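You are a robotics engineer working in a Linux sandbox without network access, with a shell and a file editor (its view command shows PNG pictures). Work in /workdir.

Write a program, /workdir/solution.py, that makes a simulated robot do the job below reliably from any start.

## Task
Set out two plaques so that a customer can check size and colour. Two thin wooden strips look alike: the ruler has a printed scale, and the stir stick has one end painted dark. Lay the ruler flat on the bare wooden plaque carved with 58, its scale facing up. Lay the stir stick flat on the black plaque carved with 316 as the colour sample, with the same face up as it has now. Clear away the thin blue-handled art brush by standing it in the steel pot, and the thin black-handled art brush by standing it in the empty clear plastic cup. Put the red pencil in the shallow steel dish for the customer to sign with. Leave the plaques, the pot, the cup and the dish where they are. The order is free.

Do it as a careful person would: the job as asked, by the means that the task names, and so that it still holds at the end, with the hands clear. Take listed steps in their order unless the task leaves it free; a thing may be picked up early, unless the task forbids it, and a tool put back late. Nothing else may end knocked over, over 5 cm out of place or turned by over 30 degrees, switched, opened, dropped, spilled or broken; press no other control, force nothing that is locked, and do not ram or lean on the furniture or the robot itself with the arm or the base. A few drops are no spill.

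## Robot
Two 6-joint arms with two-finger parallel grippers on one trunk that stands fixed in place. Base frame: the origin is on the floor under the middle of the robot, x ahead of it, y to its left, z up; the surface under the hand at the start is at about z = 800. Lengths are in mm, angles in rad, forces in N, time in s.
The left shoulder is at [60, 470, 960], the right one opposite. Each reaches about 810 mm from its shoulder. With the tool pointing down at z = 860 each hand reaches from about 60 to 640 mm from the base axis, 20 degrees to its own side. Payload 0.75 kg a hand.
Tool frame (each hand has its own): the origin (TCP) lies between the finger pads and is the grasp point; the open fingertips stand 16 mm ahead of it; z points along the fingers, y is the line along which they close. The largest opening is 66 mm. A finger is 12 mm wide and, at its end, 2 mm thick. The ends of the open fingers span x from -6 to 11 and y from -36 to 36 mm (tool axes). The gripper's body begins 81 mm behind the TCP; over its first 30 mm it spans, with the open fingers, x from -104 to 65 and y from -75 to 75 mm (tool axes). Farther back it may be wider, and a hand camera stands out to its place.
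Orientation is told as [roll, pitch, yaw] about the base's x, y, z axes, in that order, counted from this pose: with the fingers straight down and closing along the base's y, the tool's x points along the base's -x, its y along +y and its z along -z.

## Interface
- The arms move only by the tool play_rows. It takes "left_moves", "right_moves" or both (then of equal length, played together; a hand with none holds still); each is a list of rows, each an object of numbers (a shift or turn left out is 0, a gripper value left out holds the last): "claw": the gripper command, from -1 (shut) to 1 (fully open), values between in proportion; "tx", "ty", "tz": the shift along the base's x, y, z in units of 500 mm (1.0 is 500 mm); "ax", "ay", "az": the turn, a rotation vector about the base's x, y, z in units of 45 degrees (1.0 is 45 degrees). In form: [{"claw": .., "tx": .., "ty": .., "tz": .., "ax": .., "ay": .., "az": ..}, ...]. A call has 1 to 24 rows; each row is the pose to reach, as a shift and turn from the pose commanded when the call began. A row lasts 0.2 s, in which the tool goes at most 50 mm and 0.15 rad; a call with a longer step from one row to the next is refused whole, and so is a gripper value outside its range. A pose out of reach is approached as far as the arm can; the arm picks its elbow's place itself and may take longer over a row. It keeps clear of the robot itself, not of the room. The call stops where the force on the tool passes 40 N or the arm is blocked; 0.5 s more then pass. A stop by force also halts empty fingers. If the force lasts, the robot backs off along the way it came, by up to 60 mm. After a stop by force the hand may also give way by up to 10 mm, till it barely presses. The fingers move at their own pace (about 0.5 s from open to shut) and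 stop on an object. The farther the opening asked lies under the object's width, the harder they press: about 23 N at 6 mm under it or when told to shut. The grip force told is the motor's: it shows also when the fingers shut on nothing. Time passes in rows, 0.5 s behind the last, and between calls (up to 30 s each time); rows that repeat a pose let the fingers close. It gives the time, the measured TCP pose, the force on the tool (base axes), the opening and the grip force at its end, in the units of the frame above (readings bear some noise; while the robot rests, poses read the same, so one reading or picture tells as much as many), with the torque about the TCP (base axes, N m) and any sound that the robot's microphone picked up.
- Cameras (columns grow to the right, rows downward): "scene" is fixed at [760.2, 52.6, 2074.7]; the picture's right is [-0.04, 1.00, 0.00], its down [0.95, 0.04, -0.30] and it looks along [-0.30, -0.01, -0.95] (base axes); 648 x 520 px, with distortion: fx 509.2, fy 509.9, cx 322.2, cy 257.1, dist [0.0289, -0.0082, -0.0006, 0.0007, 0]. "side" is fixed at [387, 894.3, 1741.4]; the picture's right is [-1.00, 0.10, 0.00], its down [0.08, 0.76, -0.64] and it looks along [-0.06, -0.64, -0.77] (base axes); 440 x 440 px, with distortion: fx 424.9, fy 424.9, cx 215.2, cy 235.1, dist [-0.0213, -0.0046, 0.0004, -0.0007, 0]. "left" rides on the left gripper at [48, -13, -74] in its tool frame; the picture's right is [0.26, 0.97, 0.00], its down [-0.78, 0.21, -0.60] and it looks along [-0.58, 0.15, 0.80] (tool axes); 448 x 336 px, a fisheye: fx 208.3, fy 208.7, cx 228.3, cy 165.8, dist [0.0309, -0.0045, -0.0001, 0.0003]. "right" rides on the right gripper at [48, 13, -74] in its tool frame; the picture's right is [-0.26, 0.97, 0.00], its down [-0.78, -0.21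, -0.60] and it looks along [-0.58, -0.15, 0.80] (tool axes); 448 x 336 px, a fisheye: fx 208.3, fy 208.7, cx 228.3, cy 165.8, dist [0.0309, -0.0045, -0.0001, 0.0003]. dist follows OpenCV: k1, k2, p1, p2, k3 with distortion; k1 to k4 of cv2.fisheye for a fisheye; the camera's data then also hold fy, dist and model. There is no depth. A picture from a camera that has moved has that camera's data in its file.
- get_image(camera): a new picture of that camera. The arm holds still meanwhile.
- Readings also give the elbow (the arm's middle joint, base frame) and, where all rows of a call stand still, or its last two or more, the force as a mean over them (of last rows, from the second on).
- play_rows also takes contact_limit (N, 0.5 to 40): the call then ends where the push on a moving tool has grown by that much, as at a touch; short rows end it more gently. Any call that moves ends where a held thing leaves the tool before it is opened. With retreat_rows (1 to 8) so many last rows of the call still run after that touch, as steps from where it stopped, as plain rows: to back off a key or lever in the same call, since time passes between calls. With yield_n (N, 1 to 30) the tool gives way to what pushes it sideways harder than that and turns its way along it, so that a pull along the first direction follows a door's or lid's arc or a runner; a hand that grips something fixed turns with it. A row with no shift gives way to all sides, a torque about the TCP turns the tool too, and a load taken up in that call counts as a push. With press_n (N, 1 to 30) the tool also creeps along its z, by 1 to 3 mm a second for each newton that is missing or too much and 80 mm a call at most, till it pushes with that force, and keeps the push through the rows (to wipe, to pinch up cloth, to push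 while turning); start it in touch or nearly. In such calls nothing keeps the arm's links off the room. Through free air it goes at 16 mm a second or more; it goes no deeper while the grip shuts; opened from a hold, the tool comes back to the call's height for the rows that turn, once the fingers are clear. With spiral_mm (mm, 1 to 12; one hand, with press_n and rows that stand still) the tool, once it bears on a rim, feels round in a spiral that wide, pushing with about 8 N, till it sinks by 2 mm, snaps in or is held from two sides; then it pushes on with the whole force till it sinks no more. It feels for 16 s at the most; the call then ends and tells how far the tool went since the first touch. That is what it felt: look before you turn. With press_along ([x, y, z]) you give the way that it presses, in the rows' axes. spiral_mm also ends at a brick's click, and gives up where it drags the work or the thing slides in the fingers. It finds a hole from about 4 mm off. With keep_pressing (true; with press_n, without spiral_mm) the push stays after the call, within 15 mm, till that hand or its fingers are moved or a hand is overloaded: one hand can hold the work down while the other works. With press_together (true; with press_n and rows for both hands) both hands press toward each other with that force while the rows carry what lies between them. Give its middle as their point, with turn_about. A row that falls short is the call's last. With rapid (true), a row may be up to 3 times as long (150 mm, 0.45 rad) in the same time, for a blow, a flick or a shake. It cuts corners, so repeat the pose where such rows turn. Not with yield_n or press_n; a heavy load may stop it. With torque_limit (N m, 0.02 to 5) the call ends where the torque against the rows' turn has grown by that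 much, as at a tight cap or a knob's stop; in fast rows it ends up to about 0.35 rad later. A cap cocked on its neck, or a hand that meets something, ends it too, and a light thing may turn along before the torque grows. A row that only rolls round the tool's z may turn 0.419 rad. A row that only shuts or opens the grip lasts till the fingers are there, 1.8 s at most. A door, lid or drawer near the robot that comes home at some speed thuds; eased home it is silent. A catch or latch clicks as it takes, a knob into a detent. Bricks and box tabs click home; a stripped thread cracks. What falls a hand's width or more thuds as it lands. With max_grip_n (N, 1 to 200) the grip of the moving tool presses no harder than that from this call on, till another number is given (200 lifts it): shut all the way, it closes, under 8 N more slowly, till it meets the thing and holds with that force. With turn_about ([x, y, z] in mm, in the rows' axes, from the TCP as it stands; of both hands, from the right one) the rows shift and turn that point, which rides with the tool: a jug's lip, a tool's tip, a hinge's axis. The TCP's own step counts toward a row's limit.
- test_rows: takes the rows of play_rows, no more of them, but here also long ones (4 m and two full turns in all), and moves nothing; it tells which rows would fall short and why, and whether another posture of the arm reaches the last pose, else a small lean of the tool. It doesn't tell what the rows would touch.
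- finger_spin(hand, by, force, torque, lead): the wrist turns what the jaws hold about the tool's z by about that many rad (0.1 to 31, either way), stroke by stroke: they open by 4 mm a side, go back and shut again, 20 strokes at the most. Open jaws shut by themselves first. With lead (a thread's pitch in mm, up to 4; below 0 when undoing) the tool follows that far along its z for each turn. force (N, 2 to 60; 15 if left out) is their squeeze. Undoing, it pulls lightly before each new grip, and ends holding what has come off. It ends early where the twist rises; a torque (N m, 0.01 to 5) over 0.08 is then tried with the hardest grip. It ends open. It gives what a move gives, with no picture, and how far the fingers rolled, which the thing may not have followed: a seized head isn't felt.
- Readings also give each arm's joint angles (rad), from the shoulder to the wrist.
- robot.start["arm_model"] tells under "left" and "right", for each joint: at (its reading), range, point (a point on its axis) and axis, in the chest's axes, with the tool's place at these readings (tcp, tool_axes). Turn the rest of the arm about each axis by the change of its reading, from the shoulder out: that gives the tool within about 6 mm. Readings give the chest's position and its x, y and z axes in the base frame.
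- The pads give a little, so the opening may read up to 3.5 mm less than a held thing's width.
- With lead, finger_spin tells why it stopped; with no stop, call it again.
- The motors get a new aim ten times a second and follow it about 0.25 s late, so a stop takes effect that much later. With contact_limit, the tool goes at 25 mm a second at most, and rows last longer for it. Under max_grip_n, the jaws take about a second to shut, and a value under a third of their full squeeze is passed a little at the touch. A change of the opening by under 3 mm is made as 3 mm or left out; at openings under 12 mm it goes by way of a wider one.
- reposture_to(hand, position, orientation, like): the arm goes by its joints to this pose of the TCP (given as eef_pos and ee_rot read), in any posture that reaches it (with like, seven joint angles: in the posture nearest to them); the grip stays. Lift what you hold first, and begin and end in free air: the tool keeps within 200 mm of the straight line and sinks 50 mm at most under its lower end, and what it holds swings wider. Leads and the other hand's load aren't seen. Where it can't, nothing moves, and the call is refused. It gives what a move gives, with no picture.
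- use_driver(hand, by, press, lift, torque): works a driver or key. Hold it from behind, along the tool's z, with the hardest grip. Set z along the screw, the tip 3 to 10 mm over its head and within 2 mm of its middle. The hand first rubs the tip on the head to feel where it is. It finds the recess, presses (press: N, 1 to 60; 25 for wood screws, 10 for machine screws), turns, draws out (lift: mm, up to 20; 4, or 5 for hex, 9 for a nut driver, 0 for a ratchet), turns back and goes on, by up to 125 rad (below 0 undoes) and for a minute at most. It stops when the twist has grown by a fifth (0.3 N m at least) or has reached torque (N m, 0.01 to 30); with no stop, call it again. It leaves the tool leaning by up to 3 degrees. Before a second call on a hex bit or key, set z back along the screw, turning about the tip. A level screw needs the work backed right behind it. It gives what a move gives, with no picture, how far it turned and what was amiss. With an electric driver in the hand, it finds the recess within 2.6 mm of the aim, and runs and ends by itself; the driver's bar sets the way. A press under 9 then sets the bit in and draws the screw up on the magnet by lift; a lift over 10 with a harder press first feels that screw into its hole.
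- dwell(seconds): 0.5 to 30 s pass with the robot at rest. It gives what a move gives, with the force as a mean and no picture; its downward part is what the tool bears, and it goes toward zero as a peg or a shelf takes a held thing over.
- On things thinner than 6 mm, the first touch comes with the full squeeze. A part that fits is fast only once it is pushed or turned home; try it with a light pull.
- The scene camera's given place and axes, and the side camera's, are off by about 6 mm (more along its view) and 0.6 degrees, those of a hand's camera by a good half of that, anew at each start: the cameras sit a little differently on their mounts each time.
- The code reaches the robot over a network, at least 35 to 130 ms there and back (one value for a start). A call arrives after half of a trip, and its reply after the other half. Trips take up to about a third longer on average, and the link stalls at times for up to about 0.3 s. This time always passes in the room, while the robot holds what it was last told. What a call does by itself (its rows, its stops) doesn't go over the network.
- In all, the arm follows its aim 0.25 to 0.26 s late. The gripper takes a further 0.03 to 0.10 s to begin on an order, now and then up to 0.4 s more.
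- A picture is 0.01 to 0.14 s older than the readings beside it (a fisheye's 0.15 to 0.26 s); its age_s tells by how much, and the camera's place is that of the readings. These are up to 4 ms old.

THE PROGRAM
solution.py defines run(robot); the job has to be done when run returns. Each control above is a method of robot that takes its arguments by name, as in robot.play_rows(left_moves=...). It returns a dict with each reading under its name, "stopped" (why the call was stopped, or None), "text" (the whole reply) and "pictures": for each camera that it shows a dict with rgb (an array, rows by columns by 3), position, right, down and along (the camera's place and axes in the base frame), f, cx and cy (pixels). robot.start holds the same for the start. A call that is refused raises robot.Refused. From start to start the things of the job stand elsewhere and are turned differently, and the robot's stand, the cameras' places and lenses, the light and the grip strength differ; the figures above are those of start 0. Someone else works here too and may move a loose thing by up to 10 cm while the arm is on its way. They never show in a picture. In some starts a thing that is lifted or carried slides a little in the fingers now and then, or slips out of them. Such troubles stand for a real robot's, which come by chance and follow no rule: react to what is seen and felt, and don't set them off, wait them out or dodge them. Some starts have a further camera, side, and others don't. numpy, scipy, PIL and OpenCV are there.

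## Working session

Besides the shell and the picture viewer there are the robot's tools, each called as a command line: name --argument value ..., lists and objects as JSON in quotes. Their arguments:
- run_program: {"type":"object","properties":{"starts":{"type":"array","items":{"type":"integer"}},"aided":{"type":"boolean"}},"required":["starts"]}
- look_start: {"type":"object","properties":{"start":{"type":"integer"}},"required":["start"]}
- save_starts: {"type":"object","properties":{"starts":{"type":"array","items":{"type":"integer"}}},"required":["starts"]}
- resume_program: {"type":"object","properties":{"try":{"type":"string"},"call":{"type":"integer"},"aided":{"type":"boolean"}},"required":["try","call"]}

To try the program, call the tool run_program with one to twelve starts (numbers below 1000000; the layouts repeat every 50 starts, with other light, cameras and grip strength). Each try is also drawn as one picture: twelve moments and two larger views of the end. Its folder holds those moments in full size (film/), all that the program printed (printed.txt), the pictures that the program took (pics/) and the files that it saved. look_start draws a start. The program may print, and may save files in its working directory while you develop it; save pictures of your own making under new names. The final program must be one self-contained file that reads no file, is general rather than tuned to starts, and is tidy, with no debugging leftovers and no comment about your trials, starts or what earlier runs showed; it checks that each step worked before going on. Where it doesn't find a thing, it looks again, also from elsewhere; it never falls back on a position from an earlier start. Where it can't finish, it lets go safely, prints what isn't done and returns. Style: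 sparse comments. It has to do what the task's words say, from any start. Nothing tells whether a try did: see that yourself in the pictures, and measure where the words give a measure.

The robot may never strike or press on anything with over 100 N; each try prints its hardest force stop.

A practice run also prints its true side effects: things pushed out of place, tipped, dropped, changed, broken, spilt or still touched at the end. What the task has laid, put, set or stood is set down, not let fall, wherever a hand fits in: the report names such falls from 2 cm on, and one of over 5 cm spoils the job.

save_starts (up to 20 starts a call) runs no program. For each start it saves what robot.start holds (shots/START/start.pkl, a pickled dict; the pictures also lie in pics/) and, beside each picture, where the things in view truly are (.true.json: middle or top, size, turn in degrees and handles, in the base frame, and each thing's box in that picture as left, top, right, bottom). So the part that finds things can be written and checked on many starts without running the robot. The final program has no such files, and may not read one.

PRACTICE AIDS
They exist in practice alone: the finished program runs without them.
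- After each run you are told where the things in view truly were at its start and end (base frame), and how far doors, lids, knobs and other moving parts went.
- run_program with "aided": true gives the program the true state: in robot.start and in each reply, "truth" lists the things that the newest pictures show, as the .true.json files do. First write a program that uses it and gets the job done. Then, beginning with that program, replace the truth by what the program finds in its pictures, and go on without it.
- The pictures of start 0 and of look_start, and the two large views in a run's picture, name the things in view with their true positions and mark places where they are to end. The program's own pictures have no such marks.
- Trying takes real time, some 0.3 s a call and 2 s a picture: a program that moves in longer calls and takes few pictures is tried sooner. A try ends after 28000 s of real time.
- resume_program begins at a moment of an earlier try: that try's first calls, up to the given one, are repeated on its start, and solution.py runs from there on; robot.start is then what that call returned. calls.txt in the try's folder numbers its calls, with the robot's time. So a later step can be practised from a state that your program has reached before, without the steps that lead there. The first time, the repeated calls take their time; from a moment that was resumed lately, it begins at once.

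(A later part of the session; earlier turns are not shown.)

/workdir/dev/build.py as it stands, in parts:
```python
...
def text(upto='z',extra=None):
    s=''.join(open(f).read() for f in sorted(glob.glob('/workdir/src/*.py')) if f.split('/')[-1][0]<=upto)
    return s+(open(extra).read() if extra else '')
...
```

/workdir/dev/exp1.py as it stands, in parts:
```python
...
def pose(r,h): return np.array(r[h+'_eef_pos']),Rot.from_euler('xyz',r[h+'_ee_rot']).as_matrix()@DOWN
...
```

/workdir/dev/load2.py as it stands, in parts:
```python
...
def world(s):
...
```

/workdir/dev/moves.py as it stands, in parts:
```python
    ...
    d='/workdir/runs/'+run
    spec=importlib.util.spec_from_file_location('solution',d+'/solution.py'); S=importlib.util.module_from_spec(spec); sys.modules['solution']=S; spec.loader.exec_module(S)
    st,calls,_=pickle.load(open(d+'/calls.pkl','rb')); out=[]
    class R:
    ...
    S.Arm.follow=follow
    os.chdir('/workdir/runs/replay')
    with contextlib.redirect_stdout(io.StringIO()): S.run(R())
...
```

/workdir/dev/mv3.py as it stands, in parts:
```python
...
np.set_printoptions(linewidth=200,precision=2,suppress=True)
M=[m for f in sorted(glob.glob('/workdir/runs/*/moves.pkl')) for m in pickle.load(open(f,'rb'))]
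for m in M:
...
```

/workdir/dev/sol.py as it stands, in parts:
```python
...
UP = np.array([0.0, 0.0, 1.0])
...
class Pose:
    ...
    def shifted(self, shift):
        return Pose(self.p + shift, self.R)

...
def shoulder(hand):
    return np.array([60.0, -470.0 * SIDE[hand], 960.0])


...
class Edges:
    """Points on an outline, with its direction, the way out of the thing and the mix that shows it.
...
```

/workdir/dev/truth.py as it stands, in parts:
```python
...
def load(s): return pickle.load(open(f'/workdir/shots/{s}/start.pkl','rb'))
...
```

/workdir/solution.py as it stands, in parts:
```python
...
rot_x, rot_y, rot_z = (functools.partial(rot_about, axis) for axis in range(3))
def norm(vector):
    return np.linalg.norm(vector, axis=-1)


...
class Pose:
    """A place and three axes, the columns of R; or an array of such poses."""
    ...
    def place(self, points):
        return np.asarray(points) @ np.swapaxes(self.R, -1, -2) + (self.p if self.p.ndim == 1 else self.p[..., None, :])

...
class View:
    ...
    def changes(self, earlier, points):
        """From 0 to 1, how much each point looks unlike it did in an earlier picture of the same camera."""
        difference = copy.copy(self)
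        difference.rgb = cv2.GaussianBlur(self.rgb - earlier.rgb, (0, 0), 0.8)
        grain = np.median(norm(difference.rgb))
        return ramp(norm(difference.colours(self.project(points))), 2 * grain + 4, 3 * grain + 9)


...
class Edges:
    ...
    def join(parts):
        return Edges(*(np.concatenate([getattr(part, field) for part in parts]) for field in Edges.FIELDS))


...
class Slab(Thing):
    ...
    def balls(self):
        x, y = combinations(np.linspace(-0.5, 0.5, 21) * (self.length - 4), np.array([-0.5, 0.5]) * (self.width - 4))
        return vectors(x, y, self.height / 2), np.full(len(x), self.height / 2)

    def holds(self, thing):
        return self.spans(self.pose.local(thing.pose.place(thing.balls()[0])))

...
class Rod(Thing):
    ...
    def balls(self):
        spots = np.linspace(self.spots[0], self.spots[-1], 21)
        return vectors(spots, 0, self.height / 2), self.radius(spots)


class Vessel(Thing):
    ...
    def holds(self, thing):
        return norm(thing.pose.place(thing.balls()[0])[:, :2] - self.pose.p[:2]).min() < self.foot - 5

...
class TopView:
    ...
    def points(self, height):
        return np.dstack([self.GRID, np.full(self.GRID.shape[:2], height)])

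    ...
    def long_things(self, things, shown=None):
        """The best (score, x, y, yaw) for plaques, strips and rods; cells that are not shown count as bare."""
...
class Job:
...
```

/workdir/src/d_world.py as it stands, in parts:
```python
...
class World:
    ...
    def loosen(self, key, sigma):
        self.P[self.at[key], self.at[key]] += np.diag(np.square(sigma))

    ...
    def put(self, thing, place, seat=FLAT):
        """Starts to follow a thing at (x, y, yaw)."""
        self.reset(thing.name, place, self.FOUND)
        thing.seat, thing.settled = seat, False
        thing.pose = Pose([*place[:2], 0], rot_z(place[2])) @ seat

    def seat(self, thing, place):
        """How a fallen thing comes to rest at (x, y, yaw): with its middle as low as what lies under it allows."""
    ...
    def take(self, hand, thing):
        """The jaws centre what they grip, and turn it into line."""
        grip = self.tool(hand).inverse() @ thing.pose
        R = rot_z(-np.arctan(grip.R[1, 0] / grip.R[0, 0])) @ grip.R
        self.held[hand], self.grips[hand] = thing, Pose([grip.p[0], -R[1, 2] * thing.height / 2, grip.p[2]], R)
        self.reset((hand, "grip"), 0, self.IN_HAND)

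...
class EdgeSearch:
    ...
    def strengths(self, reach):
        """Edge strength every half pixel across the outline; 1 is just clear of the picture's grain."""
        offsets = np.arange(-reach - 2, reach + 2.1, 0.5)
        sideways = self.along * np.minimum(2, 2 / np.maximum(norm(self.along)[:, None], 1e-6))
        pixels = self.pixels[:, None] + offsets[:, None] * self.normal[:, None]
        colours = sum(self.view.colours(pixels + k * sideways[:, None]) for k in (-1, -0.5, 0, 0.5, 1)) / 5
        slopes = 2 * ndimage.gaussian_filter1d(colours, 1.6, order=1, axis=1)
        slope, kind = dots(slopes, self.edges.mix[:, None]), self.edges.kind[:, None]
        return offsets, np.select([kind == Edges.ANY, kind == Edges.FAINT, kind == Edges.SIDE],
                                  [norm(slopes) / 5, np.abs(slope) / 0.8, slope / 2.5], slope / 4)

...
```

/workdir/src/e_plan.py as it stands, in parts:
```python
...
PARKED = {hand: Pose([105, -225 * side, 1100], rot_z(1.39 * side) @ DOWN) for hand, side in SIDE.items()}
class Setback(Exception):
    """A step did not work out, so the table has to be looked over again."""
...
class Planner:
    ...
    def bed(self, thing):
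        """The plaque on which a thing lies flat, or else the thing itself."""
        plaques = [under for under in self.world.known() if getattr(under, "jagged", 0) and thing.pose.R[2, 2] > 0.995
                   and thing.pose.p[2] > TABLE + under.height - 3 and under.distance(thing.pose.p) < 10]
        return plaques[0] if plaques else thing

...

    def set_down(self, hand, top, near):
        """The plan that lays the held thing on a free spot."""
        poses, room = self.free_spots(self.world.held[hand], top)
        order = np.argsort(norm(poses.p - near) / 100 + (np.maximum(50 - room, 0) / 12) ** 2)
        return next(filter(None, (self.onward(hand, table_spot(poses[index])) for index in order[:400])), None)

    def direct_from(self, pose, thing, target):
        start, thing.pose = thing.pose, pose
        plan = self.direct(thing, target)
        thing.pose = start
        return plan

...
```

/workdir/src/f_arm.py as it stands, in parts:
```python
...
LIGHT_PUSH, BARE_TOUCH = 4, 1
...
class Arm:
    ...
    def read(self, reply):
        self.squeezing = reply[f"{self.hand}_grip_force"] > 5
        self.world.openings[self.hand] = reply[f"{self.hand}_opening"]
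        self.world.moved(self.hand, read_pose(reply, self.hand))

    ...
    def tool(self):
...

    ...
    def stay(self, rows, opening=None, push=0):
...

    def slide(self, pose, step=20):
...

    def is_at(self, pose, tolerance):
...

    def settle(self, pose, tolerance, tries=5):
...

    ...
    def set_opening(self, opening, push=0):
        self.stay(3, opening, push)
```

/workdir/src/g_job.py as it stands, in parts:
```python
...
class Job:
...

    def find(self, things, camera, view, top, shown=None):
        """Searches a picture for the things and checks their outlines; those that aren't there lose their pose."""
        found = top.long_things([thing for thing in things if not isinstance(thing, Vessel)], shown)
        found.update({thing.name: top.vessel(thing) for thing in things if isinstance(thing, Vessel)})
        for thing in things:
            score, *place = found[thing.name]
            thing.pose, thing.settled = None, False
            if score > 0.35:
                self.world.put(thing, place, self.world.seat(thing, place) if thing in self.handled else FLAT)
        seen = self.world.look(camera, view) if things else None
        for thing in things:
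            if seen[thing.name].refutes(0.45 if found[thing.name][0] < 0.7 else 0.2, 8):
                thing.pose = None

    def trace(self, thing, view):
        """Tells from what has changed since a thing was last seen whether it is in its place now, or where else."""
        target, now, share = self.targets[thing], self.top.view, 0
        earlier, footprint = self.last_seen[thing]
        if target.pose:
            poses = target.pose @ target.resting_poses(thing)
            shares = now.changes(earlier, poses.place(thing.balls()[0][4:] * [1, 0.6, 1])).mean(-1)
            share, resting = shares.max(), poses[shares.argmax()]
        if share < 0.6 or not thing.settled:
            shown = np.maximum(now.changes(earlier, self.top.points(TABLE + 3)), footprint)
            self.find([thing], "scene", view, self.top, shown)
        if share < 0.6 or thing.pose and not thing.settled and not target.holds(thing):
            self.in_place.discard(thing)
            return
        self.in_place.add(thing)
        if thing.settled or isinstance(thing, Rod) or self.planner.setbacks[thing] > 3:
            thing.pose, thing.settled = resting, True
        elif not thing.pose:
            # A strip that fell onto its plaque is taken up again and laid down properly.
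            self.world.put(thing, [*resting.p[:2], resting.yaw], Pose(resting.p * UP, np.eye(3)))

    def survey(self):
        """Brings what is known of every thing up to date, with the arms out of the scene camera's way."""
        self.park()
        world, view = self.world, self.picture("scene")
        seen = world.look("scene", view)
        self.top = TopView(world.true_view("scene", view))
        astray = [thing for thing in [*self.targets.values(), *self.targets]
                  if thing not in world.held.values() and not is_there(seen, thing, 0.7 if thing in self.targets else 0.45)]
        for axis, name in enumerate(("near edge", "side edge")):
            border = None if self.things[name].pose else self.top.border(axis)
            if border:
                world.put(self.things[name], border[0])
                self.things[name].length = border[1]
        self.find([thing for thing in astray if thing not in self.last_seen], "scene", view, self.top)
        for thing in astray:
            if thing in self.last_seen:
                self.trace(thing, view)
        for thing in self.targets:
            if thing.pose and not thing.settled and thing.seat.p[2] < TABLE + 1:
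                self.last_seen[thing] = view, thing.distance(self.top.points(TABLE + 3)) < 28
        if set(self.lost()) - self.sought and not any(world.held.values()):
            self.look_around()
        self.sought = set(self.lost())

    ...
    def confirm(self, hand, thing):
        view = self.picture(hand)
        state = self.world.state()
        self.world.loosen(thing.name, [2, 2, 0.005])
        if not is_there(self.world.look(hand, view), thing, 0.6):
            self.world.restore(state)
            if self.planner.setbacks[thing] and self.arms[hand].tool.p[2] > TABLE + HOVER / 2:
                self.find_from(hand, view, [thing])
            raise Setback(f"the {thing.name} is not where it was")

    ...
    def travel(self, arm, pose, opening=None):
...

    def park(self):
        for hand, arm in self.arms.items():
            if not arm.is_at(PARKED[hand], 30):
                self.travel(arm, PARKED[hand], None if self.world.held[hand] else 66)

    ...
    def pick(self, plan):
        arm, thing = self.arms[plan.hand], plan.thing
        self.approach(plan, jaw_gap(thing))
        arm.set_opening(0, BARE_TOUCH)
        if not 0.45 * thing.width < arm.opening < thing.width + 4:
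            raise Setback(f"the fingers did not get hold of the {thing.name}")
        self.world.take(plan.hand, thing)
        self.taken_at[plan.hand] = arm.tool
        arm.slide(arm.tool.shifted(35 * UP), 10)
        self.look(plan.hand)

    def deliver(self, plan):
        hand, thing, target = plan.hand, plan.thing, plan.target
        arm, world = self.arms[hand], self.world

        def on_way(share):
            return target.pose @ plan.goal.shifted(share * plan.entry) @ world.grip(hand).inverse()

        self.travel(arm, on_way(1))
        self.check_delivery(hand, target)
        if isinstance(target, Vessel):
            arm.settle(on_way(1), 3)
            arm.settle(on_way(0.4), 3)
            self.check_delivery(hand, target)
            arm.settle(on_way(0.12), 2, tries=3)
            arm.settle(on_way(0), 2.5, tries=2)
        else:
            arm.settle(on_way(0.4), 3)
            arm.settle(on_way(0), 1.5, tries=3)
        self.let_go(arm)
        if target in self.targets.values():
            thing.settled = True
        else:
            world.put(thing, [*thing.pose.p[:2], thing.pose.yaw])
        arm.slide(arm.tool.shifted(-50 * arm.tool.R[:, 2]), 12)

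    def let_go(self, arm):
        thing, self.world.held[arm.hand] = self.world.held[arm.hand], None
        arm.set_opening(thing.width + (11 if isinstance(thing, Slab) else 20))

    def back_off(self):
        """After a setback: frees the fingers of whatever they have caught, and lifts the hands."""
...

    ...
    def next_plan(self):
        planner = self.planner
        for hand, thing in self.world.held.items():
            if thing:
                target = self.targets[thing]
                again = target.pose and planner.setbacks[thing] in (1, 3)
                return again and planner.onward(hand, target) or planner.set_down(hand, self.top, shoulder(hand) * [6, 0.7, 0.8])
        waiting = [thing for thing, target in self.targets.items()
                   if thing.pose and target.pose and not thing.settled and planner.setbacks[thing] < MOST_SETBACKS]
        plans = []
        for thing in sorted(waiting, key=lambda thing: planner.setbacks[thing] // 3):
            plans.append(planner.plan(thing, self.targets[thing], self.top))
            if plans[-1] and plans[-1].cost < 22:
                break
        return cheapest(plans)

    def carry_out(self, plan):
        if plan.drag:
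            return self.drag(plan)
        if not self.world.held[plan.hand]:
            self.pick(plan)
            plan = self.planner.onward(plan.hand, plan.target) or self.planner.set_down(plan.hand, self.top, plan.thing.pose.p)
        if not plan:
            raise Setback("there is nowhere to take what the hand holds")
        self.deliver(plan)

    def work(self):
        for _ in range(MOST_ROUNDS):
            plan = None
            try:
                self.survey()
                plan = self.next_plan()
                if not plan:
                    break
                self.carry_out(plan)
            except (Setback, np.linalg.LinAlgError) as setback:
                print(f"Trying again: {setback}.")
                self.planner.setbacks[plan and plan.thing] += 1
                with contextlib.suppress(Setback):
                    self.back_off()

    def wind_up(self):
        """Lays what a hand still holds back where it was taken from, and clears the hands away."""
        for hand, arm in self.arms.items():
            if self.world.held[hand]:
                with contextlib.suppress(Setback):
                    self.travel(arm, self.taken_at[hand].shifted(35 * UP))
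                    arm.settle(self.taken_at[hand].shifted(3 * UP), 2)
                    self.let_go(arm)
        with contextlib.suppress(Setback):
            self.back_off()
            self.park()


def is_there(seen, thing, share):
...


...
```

View /workdir/view/h.png

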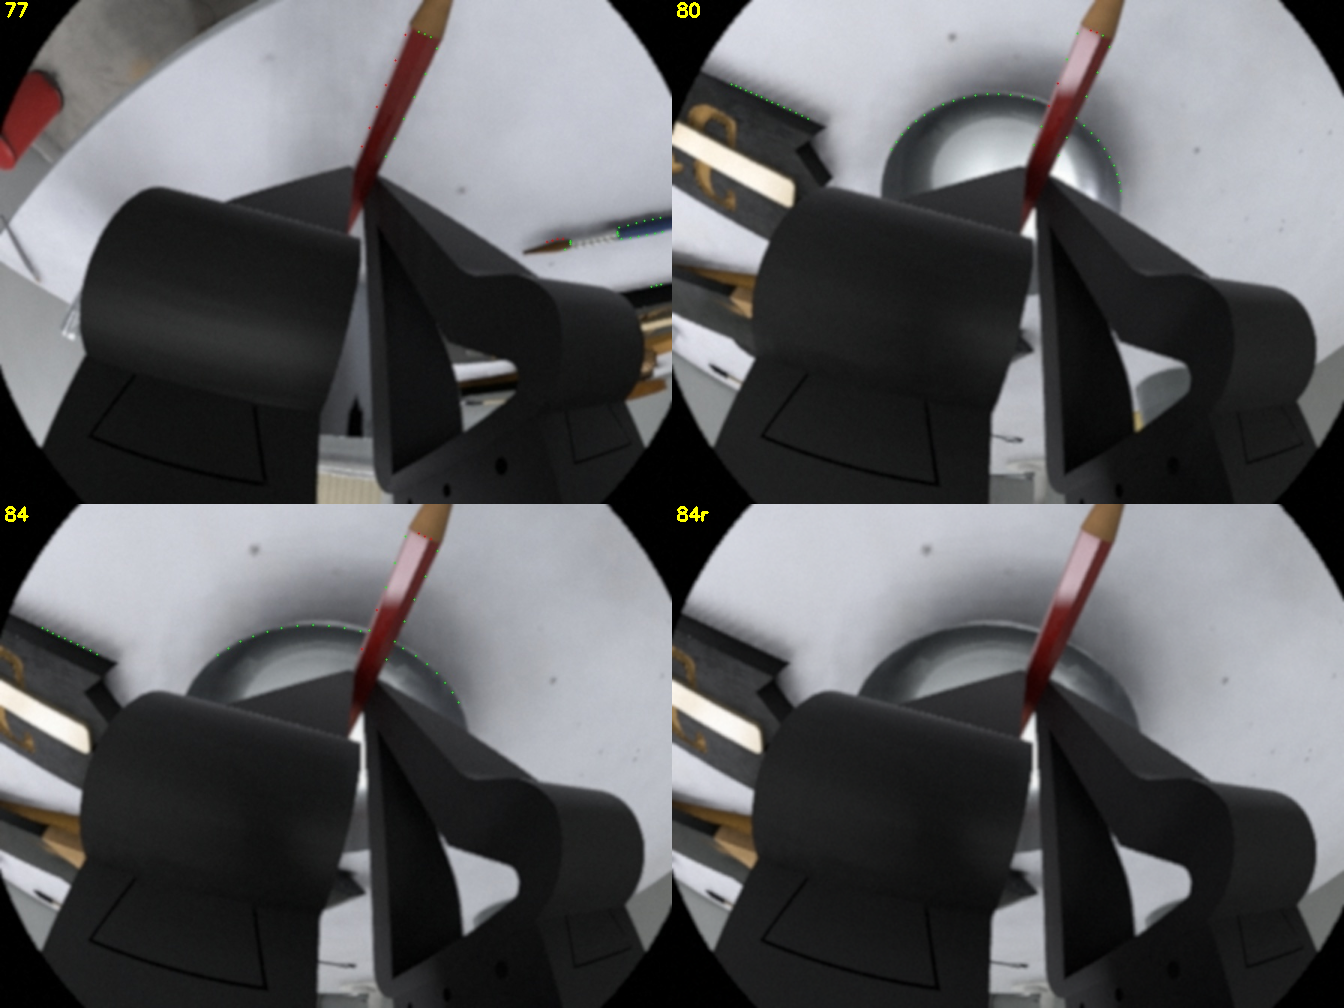

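```bash
cd /workdir/dev; export OMP_NUM_THREADS=1; cat > inplace.py <<'E'
import pickle,sys,os,importlib.util,numpy as np,copy
for run in sys.argv[1:]:
    d='/workdir/runs/'+run
    spec=importlib.util.spec_from_file_location('solution',d+'/solution.py'); S=importlib.util.module_from_spec(spec); sys.modules['solution']=S; spec.loader.exec_module(S)
    st,calls,_=pickle.load(open(d+'/calls.pkl','rb')); out=[]
    class R:
        start=st; i=0
        class Refused(Exception): pass
        def __getattr__(s,n):
            def f(**k):
                m,kk,r=calls[R.i]; R.i+=1; return r
            return f
    old=S.Job.trace
    def trace(j,thing,view):
        if thing.settled and thing not in j.in_place:
            earlier,foot=j.last_seen[thing]; shown=np.maximum(j.top.view.changes(earlier,j.top.points(803)),foot)
            sc,*pl=j.top.long_things([thing],shown)[thing.name]; t=copy.copy(thing); t.pose=S.Pose([*pl[:2],800],S.rot_z(pl[2])); tg=j.targets[thing]
            dist=S.norm(t.pose.place(t.balls()[0])[:,:2]-tg.pose.p[:2]).min()
            out.append(f"{thing.name[:7]} {sc:.2f} {int(tg.holds(t))} {dist:.0f}")
        old(j,thing,view)
    S.Job.trace=trace; S.print=lambda *a:0
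    os.chdir('/workdir/runs/replay'); S.run(R()); print(run,' | '.join(out),flush=True)
E
cd ../runs; A=$(ls -d 012_start3*); B=$(ls -d 014_*); cd ../dev; (python inplace.py $A >/tmp/a.txt & python inplace.py $B > /tmp/b.txt; wait); cat /tmp/a.txt /tmp/b.txt
```

```text
012_start30 ruler 0.45 1 6 | stir st 0.77 1 11 | blue br 0.44 1 3 | black b 0.84 1 8 | pencil 1.00 1 4
012_start31 ruler 0.50 1 3 | stir st 0.60 1 4 | pencil 1.00 1 4 | blue br 0.45 1 13 | black b 0.79 1 10
012_start32 ruler 0.42 1 7 | stir st 0.75 1 8 | blue br 0.42 1 13 | black b 0.62 1 7 | pencil 1.00 1 1
012_start33 ruler 0.44 1 9 | stir st 0.79 1 9 | pencil 0.99 1 5 | blue br 0.23 1 4 | black b 0.60 1 3
012_start34 ruler 0.43 1 11 | stir st 0.65 1 3 | pencil 1.00 1 3 | blue br 0.44 1 16 | black b 0.85 1 10
012_start35 ruler 0.45 1 9 | stir st 0.67 1 6 | pencil 1.00 1 2 | blue br 0.45 1 21 | black b 0.86 1 15
012_start36 ruler 0.43 1 7 | stir st 0.73 1 8 | pencil 1.00 1 6 | blue br 0.45 1 6 | black b 0.81 1 9
012_start37 ruler 0.50 1 4 | stir st 0.71 1 8 | pencil 0.98 1 5 | black b 0.68 1 3
012_start38 ruler 0.67 1 9 | stir st 0.72 1 7 | pencil 1.00 1 2 | blue br 0.66 1 12 | black b 0.77 1 8
012_start39 stir st 0.72 1 10 | pencil 0.77 1 8 | blue br 0.33 1 3 | black b 0.65 1 6 | ruler 0.43 0 54
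014_start30 ruler 0.47 1 5 | stir st 0.74 1 7 | pencil 1.00 1 5 | blue br 0.45 1 6 | black b 0.87 1 7
014_start32 ruler 0.42 1 6 | stir st 0.71 1 5 | pencil 1.00 1 3 | blue br 0.49 1 13 | black b 0.68 1 5
014_start37 ruler 0.46 1 4 | stir st 0.72 1 3 | pencil 0.98 1 8 | blue br 0.33 1 6 | black b 0.67 1 3
014_start50 stir st 0.61 1 7 | pencil 1.00 1 3 | blue br 0.36 1 11 | black b 0.50 1 5
014_start51 ruler 0.44 1 15 | stir st 0.74 1 9 | pencil 0.95 1 4 | blue br 0.98 0 76 | black b 0.74 1 10
014_start52 stir st 0.72 1 10 | pencil 0.98 1 1 | blue br 0.25 1 8 | black b 0.65 1 13 | ruler 0.27 1 8
014_start53 ruler 0.48 0 49 | stir st 0.75 1 12 | pencil 0.96 1 7 | blue br 0.59 1 0 | black b 0.93 1 6
014_start54 ruler 0.48 1 8 | stir st 0.79 1 12 | pencil 1.00 1 4 | blue br 0.60 1 15 | black b 0.59 1 15
014_start56 ruler 0.39 1 4 | stir st 0.71 1 5 | pencil 1.00 1 8 | blue br 0.36 1 10 | black b 0.70 1 6
014_start57 ruler 0.46 1 6 | stir st 0.76 1 7 | pencil 1.00 1 7 | blue br 0.56 1 6 | black b 0.86 1 8
014_start59 ruler 0.51 1 18 | stir st 0.55 1 6 | pencil 1.00 1 4 | blue br 0.20 1 9 | black b 0.81 1 3
014_start61 ruler 0.43 1 11 | stir st 0.74 1 5 | pencil 1.00 1 3 | blue br 0.77 1 12 | black b 0.78 1 8
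```

```bash
cd /workdir/dev; export OMP_NUM_THREADS=1; python - <<'E'
def sub(path, *pairs):
    p='/workdir/src/'+path; s=open(p).read()
    for a,b in pairs:
        assert s.count(a)==1,(path,a,s.count(a))
        s=s.replace(a,b)
    open(p,'w').write(s)
sub('d_world.py',('''        return offsets, np.select([kind == Edges.ANY, kind == Edges.FAINT, kind == Edges.SIDE],
                                  [norm(slopes) / 5, np.abs(slope) / 0.8, slope / 2.5], slope / 4)''',
'''        return offsets, np.select([kind == Edges.SIDE, kind == Edges.END, kind == Edges.MARK, kind == Edges.FAINT],
                                  [slope / 2.5, slope / 4, np.maximum(slope / 4, norm(slopes) / 16), np.abs(slope) / 0.8],
                                  norm(slopes) / 5)'''))
sub('f_arm.py',('''        self.stay(3, opening, push)
''','''        self.stay(3, opening, push)

    def grip(self):
        """Shuts the jaws; the fingertips may catch on the table on the way, which halts them."""
        for _ in range(3):
            with contextlib.suppress(Setback):
                return self.set_opening(0, BARE_TOUCH)
        raise Setback(f"the {self.hand} fingers do not shut")
'''))
p='/workdir/src/e_plan.py'; s=open(p).read()
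a=s.index("    def set_down("); b=s.index("    def direct_from(")
open(p,'w').write(s[:a]+s[b:])
sub('g_job.py',
('def find(self, things, camera, view, top, shown=None):','def find(self, things, camera, view, top, shown=None, least=0.35):'),
('if score > 0.35:','if score > least:'),
('''        target, now, share = self.targets[thing], self.top.view, 0
''','''        target, now, laid, share = self.targets[thing], self.top.view, thing.settled, 0
'''),
('''        if share < 0.6 or not thing.settled:
''','''        if share < 0.6 or not laid or thing not in self.in_place:
'''),
('''self.find([thing], "scene", view, self.top, shown)''','''self.find([thing], "scene", view, self.top, shown, 0.8 if laid and share >= 0.6 else 0.35)'''),
('if thing.settled or isinstance(thing, Rod) or','if laid or isinstance(thing, Rod) or'),
('''                  if thing not in world.held.values() and not is_there(''','''                  if not is_there('''),
(' - self.sought and not any(world.held.values()):',' - self.sought:'),
('''        for hand, arm in self.arms.items():
            if not arm.is_at(PARKED[hand], 30):
                self.travel(arm, PARKED[hand], None if self.world.held[hand] else 66)''','''        for hand, arm in self.arms.items():
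            if not arm.is_at(PARKED[hand], 30) and not self.world.held[hand]:
                self.travel(arm, PARKED[hand], 66)'''),
('arm.set_opening(0, BARE_TOUCH)','arm.grip()'),
('''        self.world.take(plan.hand, thing)
''','''        self.world.loosen(self.planner.bed(thing).name, [6, 6, 0.02])
        self.world.take(plan.hand, thing)
'''),
('''        self.let_go(arm)
        if target in self.targets.values():
            thing.settled = True
        else:
            world.put(thing, [*thing.pose.p[:2], thing.pose.yaw])
        arm.slide(arm.tool.shifted(-50 * arm.tool.R[:, 2]), 12)

    def let_go(self, arm):
        thing, self.world.held[arm.hand] = self.world.held[arm.hand], None
        arm.set_opening(thing.width + (11 if isinstance(thing, Slab) else 20))
''','''        thing.settled = target in self.targets.values()
        self.let_go(arm)

    def let_go(self, arm):
        thing, self.world.held[arm.hand] = self.world.held[arm.hand], None
        if not thing.settled:
            place = [*thing.pose.p[:2], thing.pose.yaw]
            self.world.put(thing, place, self.world.seat(thing, place))
        arm.set_opening(thing.width + (11 if isinstance(thing, Slab) else 20))
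        arm.slide(arm.tool.shifted(-50 * arm.tool.R[:, 2]), 12)

    def put_back(self):
        """Lays what a hand still holds down where it was taken from."""
        for hand, arm in self.arms.items():
            if self.world.held[hand]:
                self.travel(arm, self.taken_at[hand].shifted(35 * UP))
                arm.settle(self.taken_at[hand].shifted(14 * UP), 3)
                arm.settle(self.taken_at[hand].shifted(2.5 * UP), 1.5, tries=3)
                self.let_go(arm)
'''),
('''        for hand, thing in self.world.held.items():
            if thing:
                target = self.targets[thing]
                again = target.pose and planner.setbacks[thing] in (1, 3)
                return again and planner.onward(hand, target) or planner.set_down(hand, self.top, shoulder(hand) * [6, 0.7, 0.8])
''',''),
('''        if not self.world.held[plan.hand]:
            self.pick(plan)
            plan = self.planner.onward(plan.hand, plan.target) or self.planner.set_down(plan.hand, self.top, plan.thing.pose.p)
        if not plan:
            raise Setback("there is nowhere to take what the hand holds")
        self.deliver(plan)
''','''        self.pick(plan)
        onward = self.planner.onward(plan.hand, plan.target)
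        if not onward:
            raise Setback(f"the {plan.thing.name} cannot be taken on as it lies in the fingers")
        self.deliver(onward)
'''),
('''                self.survey()
''','''                self.put_back()
                self.survey()
'''),
('''        """Lays what a hand still holds back where it was taken from, and clears the hands away."""
        for hand, arm in self.arms.items():
            if self.world.held[hand]:
                with contextlib.suppress(Setback):
                    self.travel(arm, self.taken_at[hand].shifted(35 * UP))
                    arm.settle(self.taken_at[hand].shifted(3 * UP), 2)
                    self.let_go(arm)
        with contextlib.suppress(Setback):
            self.back_off()
            self.park()
''','''        for step in (self.put_back, self.back_off, self.park):
            with contextlib.suppress(Setback):
                step()
'''))
E
python build.py trace.py; cat held.py; cat lying.py; cat margins.py
```

```text
import sys
from load2 import *
np.set_printoptions(linewidth=200,precision=1,suppress=True)
rows=[]
for run,s in snaps():
    h=s['cam']
    if not s['held'].get(h): continue
    w=world(s); t=w.held[h]; g0=w.x[w.at[h,'grip']].copy()
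    r=w.look(h,View(s['pic'])); m,e=r[t.name],r[t.name,'ends']; g=w.x[w.at[h,'grip']]
    T=[x for x in s['truth'] if x['name']==('art brush' if 'brush' in t.name else t.name)]
    x=min(T,key=lambda x:norm(np.array(x['centre'])-t.pose.p),default=None)
    dt=np.degrees(abs(np.arcsin(t.pose.R[2,0])))-x['tilt'] if x and 'brush' in t.name and x['tilt']>30 else np.nan
    rows.append((t.name,m.found/max(m.expected,1),e.found/max(e.expected,1e-9) if e.expected>=3 else np.nan,dt))
    if m.refutes(.7,1) or e.refutes(.4,3) or abs(dt)>3.5 or abs(g-g0)[0]>3 or abs(g-g0)[4]>.05: print(run,s['call'],t.name,f'{m.found:.0f}/{m.expected:.0f} e {e.found:.0f}/{e.expected:.0f} dtilt {dt:.1f}',(g-g0)[:3],np.degrees(g-g0)[3:])
for n in sorted({r[0] for r in rows}):
    a=np.array([r[1:] for r in rows if r[0]==n]); print(n,len(a),np.nanmean(a,0).round(2).tolist(),np.nanstd(a[:,2]))
import sys,collections
from load2 import *
name=sys.argv[1]; A=collections.defaultdict(list)
for run,s in snaps():
    h=s['cam']
    p=s['things'][name]
    if not p[0] or p[2]: continue
    w=world(s); t=w.things[name]
    if h!='scene' and norm(w.tool(h).p-t.pose.p)>170: continue
    if h=='scene' and s['call']%3: continue
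    r=w.look(h,View(s['pic'])); m,e=r[name],r[name,'ends']
    A[h=='scene',s['held'].get(h)==name].append((m.found,m.expected,e.found,e.expected))
    if (m.refutes(.7,8) or e.refutes(.4,3)) and h!='scene': print(run,s['call'],h,s['held'].get(h),f'{m.found:.0f}/{m.expected:.0f} e {e.found:.0f}/{e.expected:.0f}')
for k,a in A.items(): a=np.sum(a,0); print(k,a[0]/a[1],a[2]/a[3])
import re,sys,collections,numpy as np
A=collections.defaultdict(list)
short=lambda n:n.replace(' ','')[:7]
def get(l,n):
    m=re.search(short(n)+r':(\d+)/(\d+)(?: e:(\d+)/(\d+))?',l)
    return [int(x or 0) for x in m.groups()] if m else [0,0,0,0]
for d in sys.argv[1:]:
    mode=None; L=open(d+'/log.txt').read().split('\n')
    for i,l in enumerate(L):
        m=re.search(r'(PICK|DELIVER) (.*?)>(.*?) (left|right)',l)
        if m: mode,thing,target=m[1],m[2],m[3]
        if ' jaws' in l or 'SETBACK' in l: mode=None
        tag=d.split('/')[-1]+' '+l.split(']')[0][1:]+('!' if i+1<len(L) and 'SETBACK' in L[i+1] else '')
        if 'look ' in l and mode=='PICK': A['pick',thing].append((get(l,thing),tag))
        if 'look ' in l and mode=='DELIVER' and target!='table': A['scene' if 'scene' in l else 'hand',target].append((get(l,target),tag))
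        if 'look scene' in l and i+1<len(L) and 'SURVEY' in L[i+1]:
            for n in ('bare plaque','black plaque','pot','cup','dish'): A['survey',n].append((get(l,n),tag))
        if 'SURVEY' in l and not 'shares\n' in l+'\n':
            for x in l.split('shares')[1].split(): A['shares',''].append(([float(x)*100,100,0,0],tag))
for k in sorted(A):
    least={'pick':0,'hand':15,'scene':6}.get(k[0],0)
    v=[(f/max(e,1),f,e,a,b,t) for (f,e,a,b),t in A[k] if e>=least and not t.endswith('!')]
    v=[x for x in v if k[0]!='shares' or x[0]>.05]
    print(k,len(A[k]),len(v),'; '.join(f'{x[1]:.0f}/{x[2]} {x[5]}' for x in sorted(v)[:3]), '| ends', '; '.join(f'{x[3]}/{x[4]} {x[5]}' for x in v if x[4]>=3 and x[3]/x[4]<.6)[:150])
```

```bash
cd /workdir; ls; ls dev; wc -l src/*.py solution.py
```

```text
dev
pics
runs
shots
solution.py
src
start0
view
boot.pkl
boot.py
build.py
c1.py
c2.py
c3.py
c4.py
ch.py
ev.py
exp1.py
exp2.py
exp3.py
fing.py
fing2.py
firsts.pkl
firsts.py
fit2.py
fitpost.py
fr.py
gr.py
held.py
hy.py
inplace.py
load2.py
lying.py
m.py
margins.py
mont.py
moves.py
mv.py
mv2.py
mv3.py
occl.py
ok.py
ortho.py
piv.py
post.pkl
post2.pkl
prof.py
replay.py
sagr.py
shapes.py
shapes2.py
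snap.py
snap2.py
sol.py
src_old
t2.py
t3.py
tplan.py
tr.py
trace.py
truth.py
tsearch.py
tw.py
tw2.py
tw3.py
v1.py
v2.py
way.py
   233 src/a_geometry.py
   232 src/b_things.py
   197 src/c_search.py
   330 src/d_world.py
   281 src/e_plan.py
   104 src/f_arm.py
   279 src/g_job.py
  1743 solution.py
  3399 total
```

```bash
cd /workdir; cat src/f_arm.py
```

```text
# ---------------------------------------------------------------- moving an arm

LIGHT_PUSH, BARE_TOUCH = 4, 1
ROW_UNITS = np.repeat([500, np.pi / 4], 3)


def read_pose(reply, hand):
    return Pose(reply[f"{hand}_eef_pos"], Rotation.from_euler("xyz", reply[f"{hand}_ee_rot"]).as_matrix() @ DOWN)


class Arm:
    """Takes the tool to true poses, making up for the joints' offsets, sag and friction."""

    def __init__(self, robot, world, hand):
        self.robot, self.world, self.hand = robot, world, hand
        self.way = np.zeros(6)
        self.read(robot.start)

    def read(self, reply):
        self.squeezing = reply[f"{self.hand}_grip_force"] > 5
        self.world.openings[self.hand] = reply[f"{self.hand}_opening"]
        self.world.moved(self.hand, read_pose(reply, self.hand))

    @property
    def tool(self):
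        return self.world.tool(self.hand)

    @property
    def opening(self):
        return self.world.openings[self.hand]

    def command_for(self, joints):
        """Each joint trails its command the way it last went, and the shoulder gives under the arm's weight."""
        load = norm((skeleton(self.hand, joints)[1] - shoulder(self.hand))[:2]) / 400
        friction = np.array([0.16, 0.35 + 0.65 * load, 0.36, 0.13, 0.16, 0.16])
        return joints + np.radians(self.way * friction - [0, 1.4 * load, 0, 0, 0, 0])

    def play(self, commands, opening=None, push=0):
        """Plays joint angles as rows; the first stands for the pose commanded so far."""
        options = {"press_n": push, "press_along": [0, 0, -1]} if push else {}
        tools = tool_at(self.hand, np.array(commands))
        for first in range(0, len(commands) - 1, 24):
            twists = [tools[first].twist_to(tool) / ROW_UNITS for tool in tools[first + 1:first + 25]]
            rows = [dict(zip(("tx", "ty", "tz", "ax", "ay", "az"), twist.tolist())) for twist in twists]
            if opening is not None:
                rows[0]["claw"] = float(np.clip(opening / 33 - 1, -1, 1))
            try:
                reply = self.robot.play_rows(**{f"{self.hand}_moves": rows}, **options)
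            except self.robot.Refused as refusal:
                raise Setback(f"the {self.hand} arm refused a move: {refusal}") from refusal
            self.read(reply)
            stopped = reply["stopped"] or ("a pose was out of reach" if "out of reach" in reply["text"] else "")
            thing = self.world.held[self.hand]
            if thing and (self.opening < 0.45 * thing.width or "left the tool" in stopped):
                self.world.held[self.hand] = None
                raise Setback(f"the {thing.name} slipped out of the fingers")
            if stopped:
                raise Setback(f"the {self.hand} arm did not finish a move ({stopped})")

    def follow(self, poses, step=20, opening=None, push=0):
        joints = self.world.joints(self.hand)
        stops = [self.command_for(joints)]
        for pose in poses:
            aim = np.clip(self.world.reading_for(self.hand, pose), *JOINT_ENDS)
            self.way = np.where(np.abs(aim - joints) > 0.003, np.sign(aim - joints), self.way)
            stops.append(self.command_for(aim))
            joints = aim
        self.play([stops[0], *sweep(self.hand, stops, step, step / 330), stops[-1]], opening, push)

    def stay(self, rows, opening=None, push=0):
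        self.play([self.world.joints(self.hand)] * (rows + 1), opening, push)

    def slide(self, pose, step=20):
        self.follow(between(self.tool, pose, 30), step)

    def is_at(self, pose, tolerance):
        twist = self.tool.twist_to(pose)
        return (norm(twist[:2]) < tolerance and abs(twist[2]) < 1.5 * tolerance and norm(twist[3:]) < tolerance / 110)

    def settle(self, pose, tolerance, tries=5):
        for _ in range(tries):
            if not self.is_at(pose, tolerance):
                self.slide(pose)

    def touch(self, pose):
        """Goes down to the pose and feels on until the fingertips bear lightly."""
        self.follow([pose.shifted(1.5 * UP)], step=6)
        for _ in range(4):
            before = self.tool.p[2]
            self.stay(4, push=LIGHT_PUSH)
            if before - self.tool.p[2] < 1:
                break

    def set_opening(self, opening, push=0):
        self.stay(3, opening, push)

    def grip(self):
        """Shuts the jaws; the fingertips may catch on the table on the way, which halts them."""
        for _ in range(3):
            with contextlib.suppress(Setback):
                return self.set_opening(0, BARE_TOUCH)
        raise Setback(f"the {self.hand} fingers do not shut")
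```

```bash
cd /workdir; cat src/g_job.py
```

```text
# ---------------------------------------------------------------- the job

TARGETS = {"ruler": "bare plaque", "stir stick": "black plaque", "pencil": "dish", "blue brush": "pot", "black brush": "cup"}
LOOKOUTS = [(hand, Pose([x, -y * side, 1090], DOWN)) for x, y in ((280, 400), (330, 150)) for hand, side in SIDE.items()]
MOST_SETBACKS, MOST_ROUNDS = 7, 40


class Job:
    def __init__(self, robot):
        self.robot = robot
        start = robot.start
        self.world = World({hand: read_pose(start, hand).inverse() @ View(start["pictures"][hand]).pose for hand in SIDE})
        self.things = self.world.things
        self.targets = {self.things[name]: self.things[target] for name, target in TARGETS.items()}
        self.arms = {hand: Arm(robot, self.world, hand) for hand in SIDE}
        self.planner = Planner(self.world)
        self.top = None
        self.last_seen, self.taken_at = {}, {}
        self.practised, self.in_place, self.handled, self.sought = set(), set(), set(), set()

    # ------------------------------------------------------------ looking

    def picture(self, camera):
        view = View(self.robot.get_image(camera=camera)["pictures"][camera])
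        if camera in SIDE:
            self.world.moved(camera, view.pose @ self.world.mounts[camera].inverse())
        return view

    def look(self, camera):
        return self.world.look(camera, self.picture(camera))

    def find(self, things, camera, view, top, shown=None, least=0.35):
        """Searches a picture for the things and checks their outlines; those that aren't there lose their pose."""
        found = top.long_things([thing for thing in things if not isinstance(thing, Vessel)], shown)
        found.update({thing.name: top.vessel(thing) for thing in things if isinstance(thing, Vessel)})
        for thing in things:
            score, *place = found[thing.name]
            thing.pose, thing.settled = None, False
            if score > least:
                self.world.put(thing, place, self.world.seat(thing, place) if thing in self.handled else FLAT)
        seen = self.world.look(camera, view) if things else None
        for thing in things:
            if seen[thing.name].refutes(0.45 if found[thing.name][0] < 0.7 else 0.2, 8):
                thing.pose = None

    def trace(self, thing, view):
        """Tells from what has changed since a thing was last seen whether it is in its place now, or where else."""
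        target, now, laid, share = self.targets[thing], self.top.view, thing.settled, 0
        earlier, footprint = self.last_seen[thing]
        if target.pose:
            poses = target.pose @ target.resting_poses(thing)
            shares = now.changes(earlier, poses.place(thing.balls()[0][4:] * [1, 0.6, 1])).mean(-1)
            share, resting = shares.max(), poses[shares.argmax()]
        if share < 0.6 or not laid or thing not in self.in_place:
            shown = np.maximum(now.changes(earlier, self.top.points(TABLE + 3)), footprint)
            self.find([thing], "scene", view, self.top, shown, 0.8 if laid and share >= 0.6 else 0.35)
        if share < 0.6 or thing.pose and not thing.settled and not target.holds(thing):
            self.in_place.discard(thing)
            return
        self.in_place.add(thing)
        if laid or isinstance(thing, Rod) or self.planner.setbacks[thing] > 3:
            thing.pose, thing.settled = resting, True
        elif not thing.pose:
            # A strip that fell onto its plaque is taken up again and laid down properly.
            self.world.put(thing, [*resting.p[:2], resting.yaw], Pose(resting.p * UP, np.eye(3)))

    def survey(self):
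        """Brings what is known of every thing up to date, with the arms out of the scene camera's way."""
        self.park()
        world, view = self.world, self.picture("scene")
        seen = world.look("scene", view)
        self.top = TopView(world.true_view("scene", view))
        astray = [thing for thing in [*self.targets.values(), *self.targets]
                  if not is_there(seen, thing, 0.7 if thing in self.targets else 0.45)]
        for axis, name in enumerate(("near edge", "side edge")):
            border = None if self.things[name].pose else self.top.border(axis)
            if border:
                world.put(self.things[name], border[0])
                self.things[name].length = border[1]
        self.find([thing for thing in astray if thing not in self.last_seen], "scene", view, self.top)
        for thing in astray:
            if thing in self.last_seen:
                self.trace(thing, view)
        for thing in self.targets:
            if thing.pose and not thing.settled and thing.seat.p[2] < TABLE + 1:
                self.last_seen[thing] = view, thing.distance(self.top.points(TABLE + 3)) < 28
        if set(self.lost()) - self.sought:
            self.look_around()
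        self.sought = set(self.lost())

    def lost(self):
        return [thing for thing in [*self.targets.values(), *self.targets] if not thing.pose]

    def find_from(self, hand, view, things):
        top = TopView(self.world.true_view(hand, view))
        shown = self.world.sight(hand, top.view)(top.points(TABLE).reshape(-1, 3)).reshape(top.seen.shape)
        self.find(things, hand, view, top, shown)

    def look_around(self):
        for hand, lookout in LOOKOUTS:
            if self.lost():
                self.travel(self.arms[hand], lookout, 66)
                view = self.picture(hand)
                self.world.look(hand, view)
                self.find_from(hand, view, self.lost())
                self.park()

    def confirm(self, hand, thing):
        view = self.picture(hand)
        state = self.world.state()
        self.world.loosen(thing.name, [2, 2, 0.005])
        if not is_there(self.world.look(hand, view), thing, 0.6):
            self.world.restore(state)
            if self.planner.setbacks[thing] and self.arms[hand].tool.p[2] > TABLE + HOVER / 2:
                self.find_from(hand, view, [thing])
            raise Setback(f"the {thing.name} is not where it was")

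    def check_delivery(self, hand, target):
        thing, seen = self.world.held[hand], self.look(hand)
        if target in self.targets.values():
            if seen[thing.name].refutes(0.35, 8) or seen[thing.name, "ends"].refutes(0.25, 3):
                raise Setback(f"the {thing.name} has shifted in the fingers")
            if seen[target.name].refutes(0.35, 15) or self.look("scene")[target.name].refutes(0.35, 6):
                raise Setback(f"the {target.name} is not where it was")

    # ------------------------------------------------------------ moving

    def travel(self, arm, pose, opening=None):
        stops = self.planner.route(arm.hand, pose, max(arm.opening, opening or 0))
        arm.follow(stops, 28 if self.world.held[arm.hand] else 42, opening)

    def park(self):
        for hand, arm in self.arms.items():
            if not arm.is_at(PARKED[hand], 30) and not self.world.held[hand]:
                self.travel(arm, PARKED[hand], 66)

    def approach(self, plan, opening):
        """Comes down on a thing step by step, looking at it on the way, until the fingertips touch."""
        arm, thing = self.arms[plan.hand], plan.thing

        def above(height):
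            return (thing.pose @ plan.grasp).shifted(height * UP)

        if plan.hand not in self.practised:
            self.travel(arm, raised(plan.hand, above(0), TABLE + 220), jaw_gap(thing))
            self.confirm(plan.hand, thing)
            self.practised.add(plan.hand)
        self.travel(arm, raised(plan.hand, above(0), above(HOVER).p[2]), opening)
        self.confirm(plan.hand, thing)
        arm.settle(above(35), 4)
        for _ in range(3):
            arm.settle(above(11), 1.3)
            self.confirm(plan.hand, thing)
            if arm.is_at(above(11), 2.2):
                break
        self.handled.add(thing)
        self.in_place.discard(thing)
        arm.touch(above(0))

    def drag(self, plan):
        arm = self.arms[plan.hand]
        self.approach(plan, 0)
        arm.follow(between(arm.tool, arm.tool.shifted(plan.entry), 10), step=4, push=LIGHT_PUSH)
        arm.slide(arm.tool.shifted(45 * UP), 10)

    def pick(self, plan):
        arm, thing = self.arms[plan.hand], plan.thing
        self.approach(plan, jaw_gap(thing))
        arm.grip()
        if not 0.45 * thing.width < arm.opening < thing.width + 4:
            raise Setback(f"the fingers did not get hold of the {thing.name}")
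        self.world.loosen(self.planner.bed(thing).name, [6, 6, 0.02])
        self.world.take(plan.hand, thing)
        self.taken_at[plan.hand] = arm.tool
        arm.slide(arm.tool.shifted(35 * UP), 10)
        self.look(plan.hand)

    def deliver(self, plan):
        hand, thing, target = plan.hand, plan.thing, plan.target
        arm, world = self.arms[hand], self.world

        def on_way(share):
            return target.pose @ plan.goal.shifted(share * plan.entry) @ world.grip(hand).inverse()

        self.travel(arm, on_way(1))
        self.check_delivery(hand, target)
        if isinstance(target, Vessel):
            arm.settle(on_way(1), 3)
            arm.settle(on_way(0.4), 3)
            self.check_delivery(hand, target)
            arm.settle(on_way(0.12), 2, tries=3)
            arm.settle(on_way(0), 2.5, tries=2)
        else:
            arm.settle(on_way(0.4), 3)
            arm.settle(on_way(0), 1.5, tries=3)
        thing.settled = target in self.targets.values()
        self.let_go(arm)

    def let_go(self, arm):
        thing, self.world.held[arm.hand] = self.world.held[arm.hand], None
        if not thing.settled:
            place = [*thing.pose.p[:2], thing.pose.yaw]
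            self.world.put(thing, place, self.world.seat(thing, place))
        arm.set_opening(thing.width + (11 if isinstance(thing, Slab) else 20))
        arm.slide(arm.tool.shifted(-50 * arm.tool.R[:, 2]), 12)

    def put_back(self):
        """Lays what a hand still holds down where it was taken from."""
        for hand, arm in self.arms.items():
            if self.world.held[hand]:
                self.travel(arm, self.taken_at[hand].shifted(35 * UP))
                arm.settle(self.taken_at[hand].shifted(14 * UP), 3)
                arm.settle(self.taken_at[hand].shifted(2.5 * UP), 1.5, tries=3)
                self.let_go(arm)

    def back_off(self):
        """After a setback: frees the fingers of whatever they have caught, and lifts the hands."""
        for hand, arm in self.arms.items():
            if arm.tool.p[2] < TABLE + 250:
                if not self.world.held[hand] and arm.opening > 2:
                    arm.set_opening(arm.opening + 10 * arm.squeezing)
                arm.slide(raised(hand, arm.tool, arm.tool.p[2] + 60), 10)

    # ------------------------------------------------------------ deciding

    def next_plan(self):
        planner = self.planner
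        waiting = [thing for thing, target in self.targets.items()
                   if thing.pose and target.pose and not thing.settled and planner.setbacks[thing] < MOST_SETBACKS]
        plans = []
        for thing in sorted(waiting, key=lambda thing: planner.setbacks[thing] // 3):
            plans.append(planner.plan(thing, self.targets[thing], self.top))
            if plans[-1] and plans[-1].cost < 22:
                break
        return cheapest(plans)

    def carry_out(self, plan):
        if plan.drag:
            return self.drag(plan)
        self.pick(plan)
        onward = self.planner.onward(plan.hand, plan.target)
        if not onward:
            raise Setback(f"the {plan.thing.name} cannot be taken on as it lies in the fingers")
        self.deliver(onward)

    def work(self):
        for _ in range(MOST_ROUNDS):
            plan = None
            try:
                self.put_back()
                self.survey()
                plan = self.next_plan()
                if not plan:
                    break
                self.carry_out(plan)
            except (Setback, np.linalg.LinAlgError) as setback:
                print(f"Trying again: {setback}.")
                self.planner.setbacks[plan and plan.thing] += 1
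                with contextlib.suppress(Setback):
                    self.back_off()

    def wind_up(self):
        for step in (self.put_back, self.back_off, self.park):
            with contextlib.suppress(Setback):
                step()


def is_there(seen, thing, share):
    outline, ends = seen[thing.name], seen[thing.name, "ends"]
    return outline.confirms(share - 0.15 * ends.confirms(0.8, 3), 8) and not ends.refutes(0.25, 3)


def run(robot):
    job = Job(robot)
    job.work()
    job.wind_up()
    for thing, target in job.targets.items():
        if thing not in job.in_place:
            print(f"Not done: the {thing.name} is not in its place at the {target.name}.")
```

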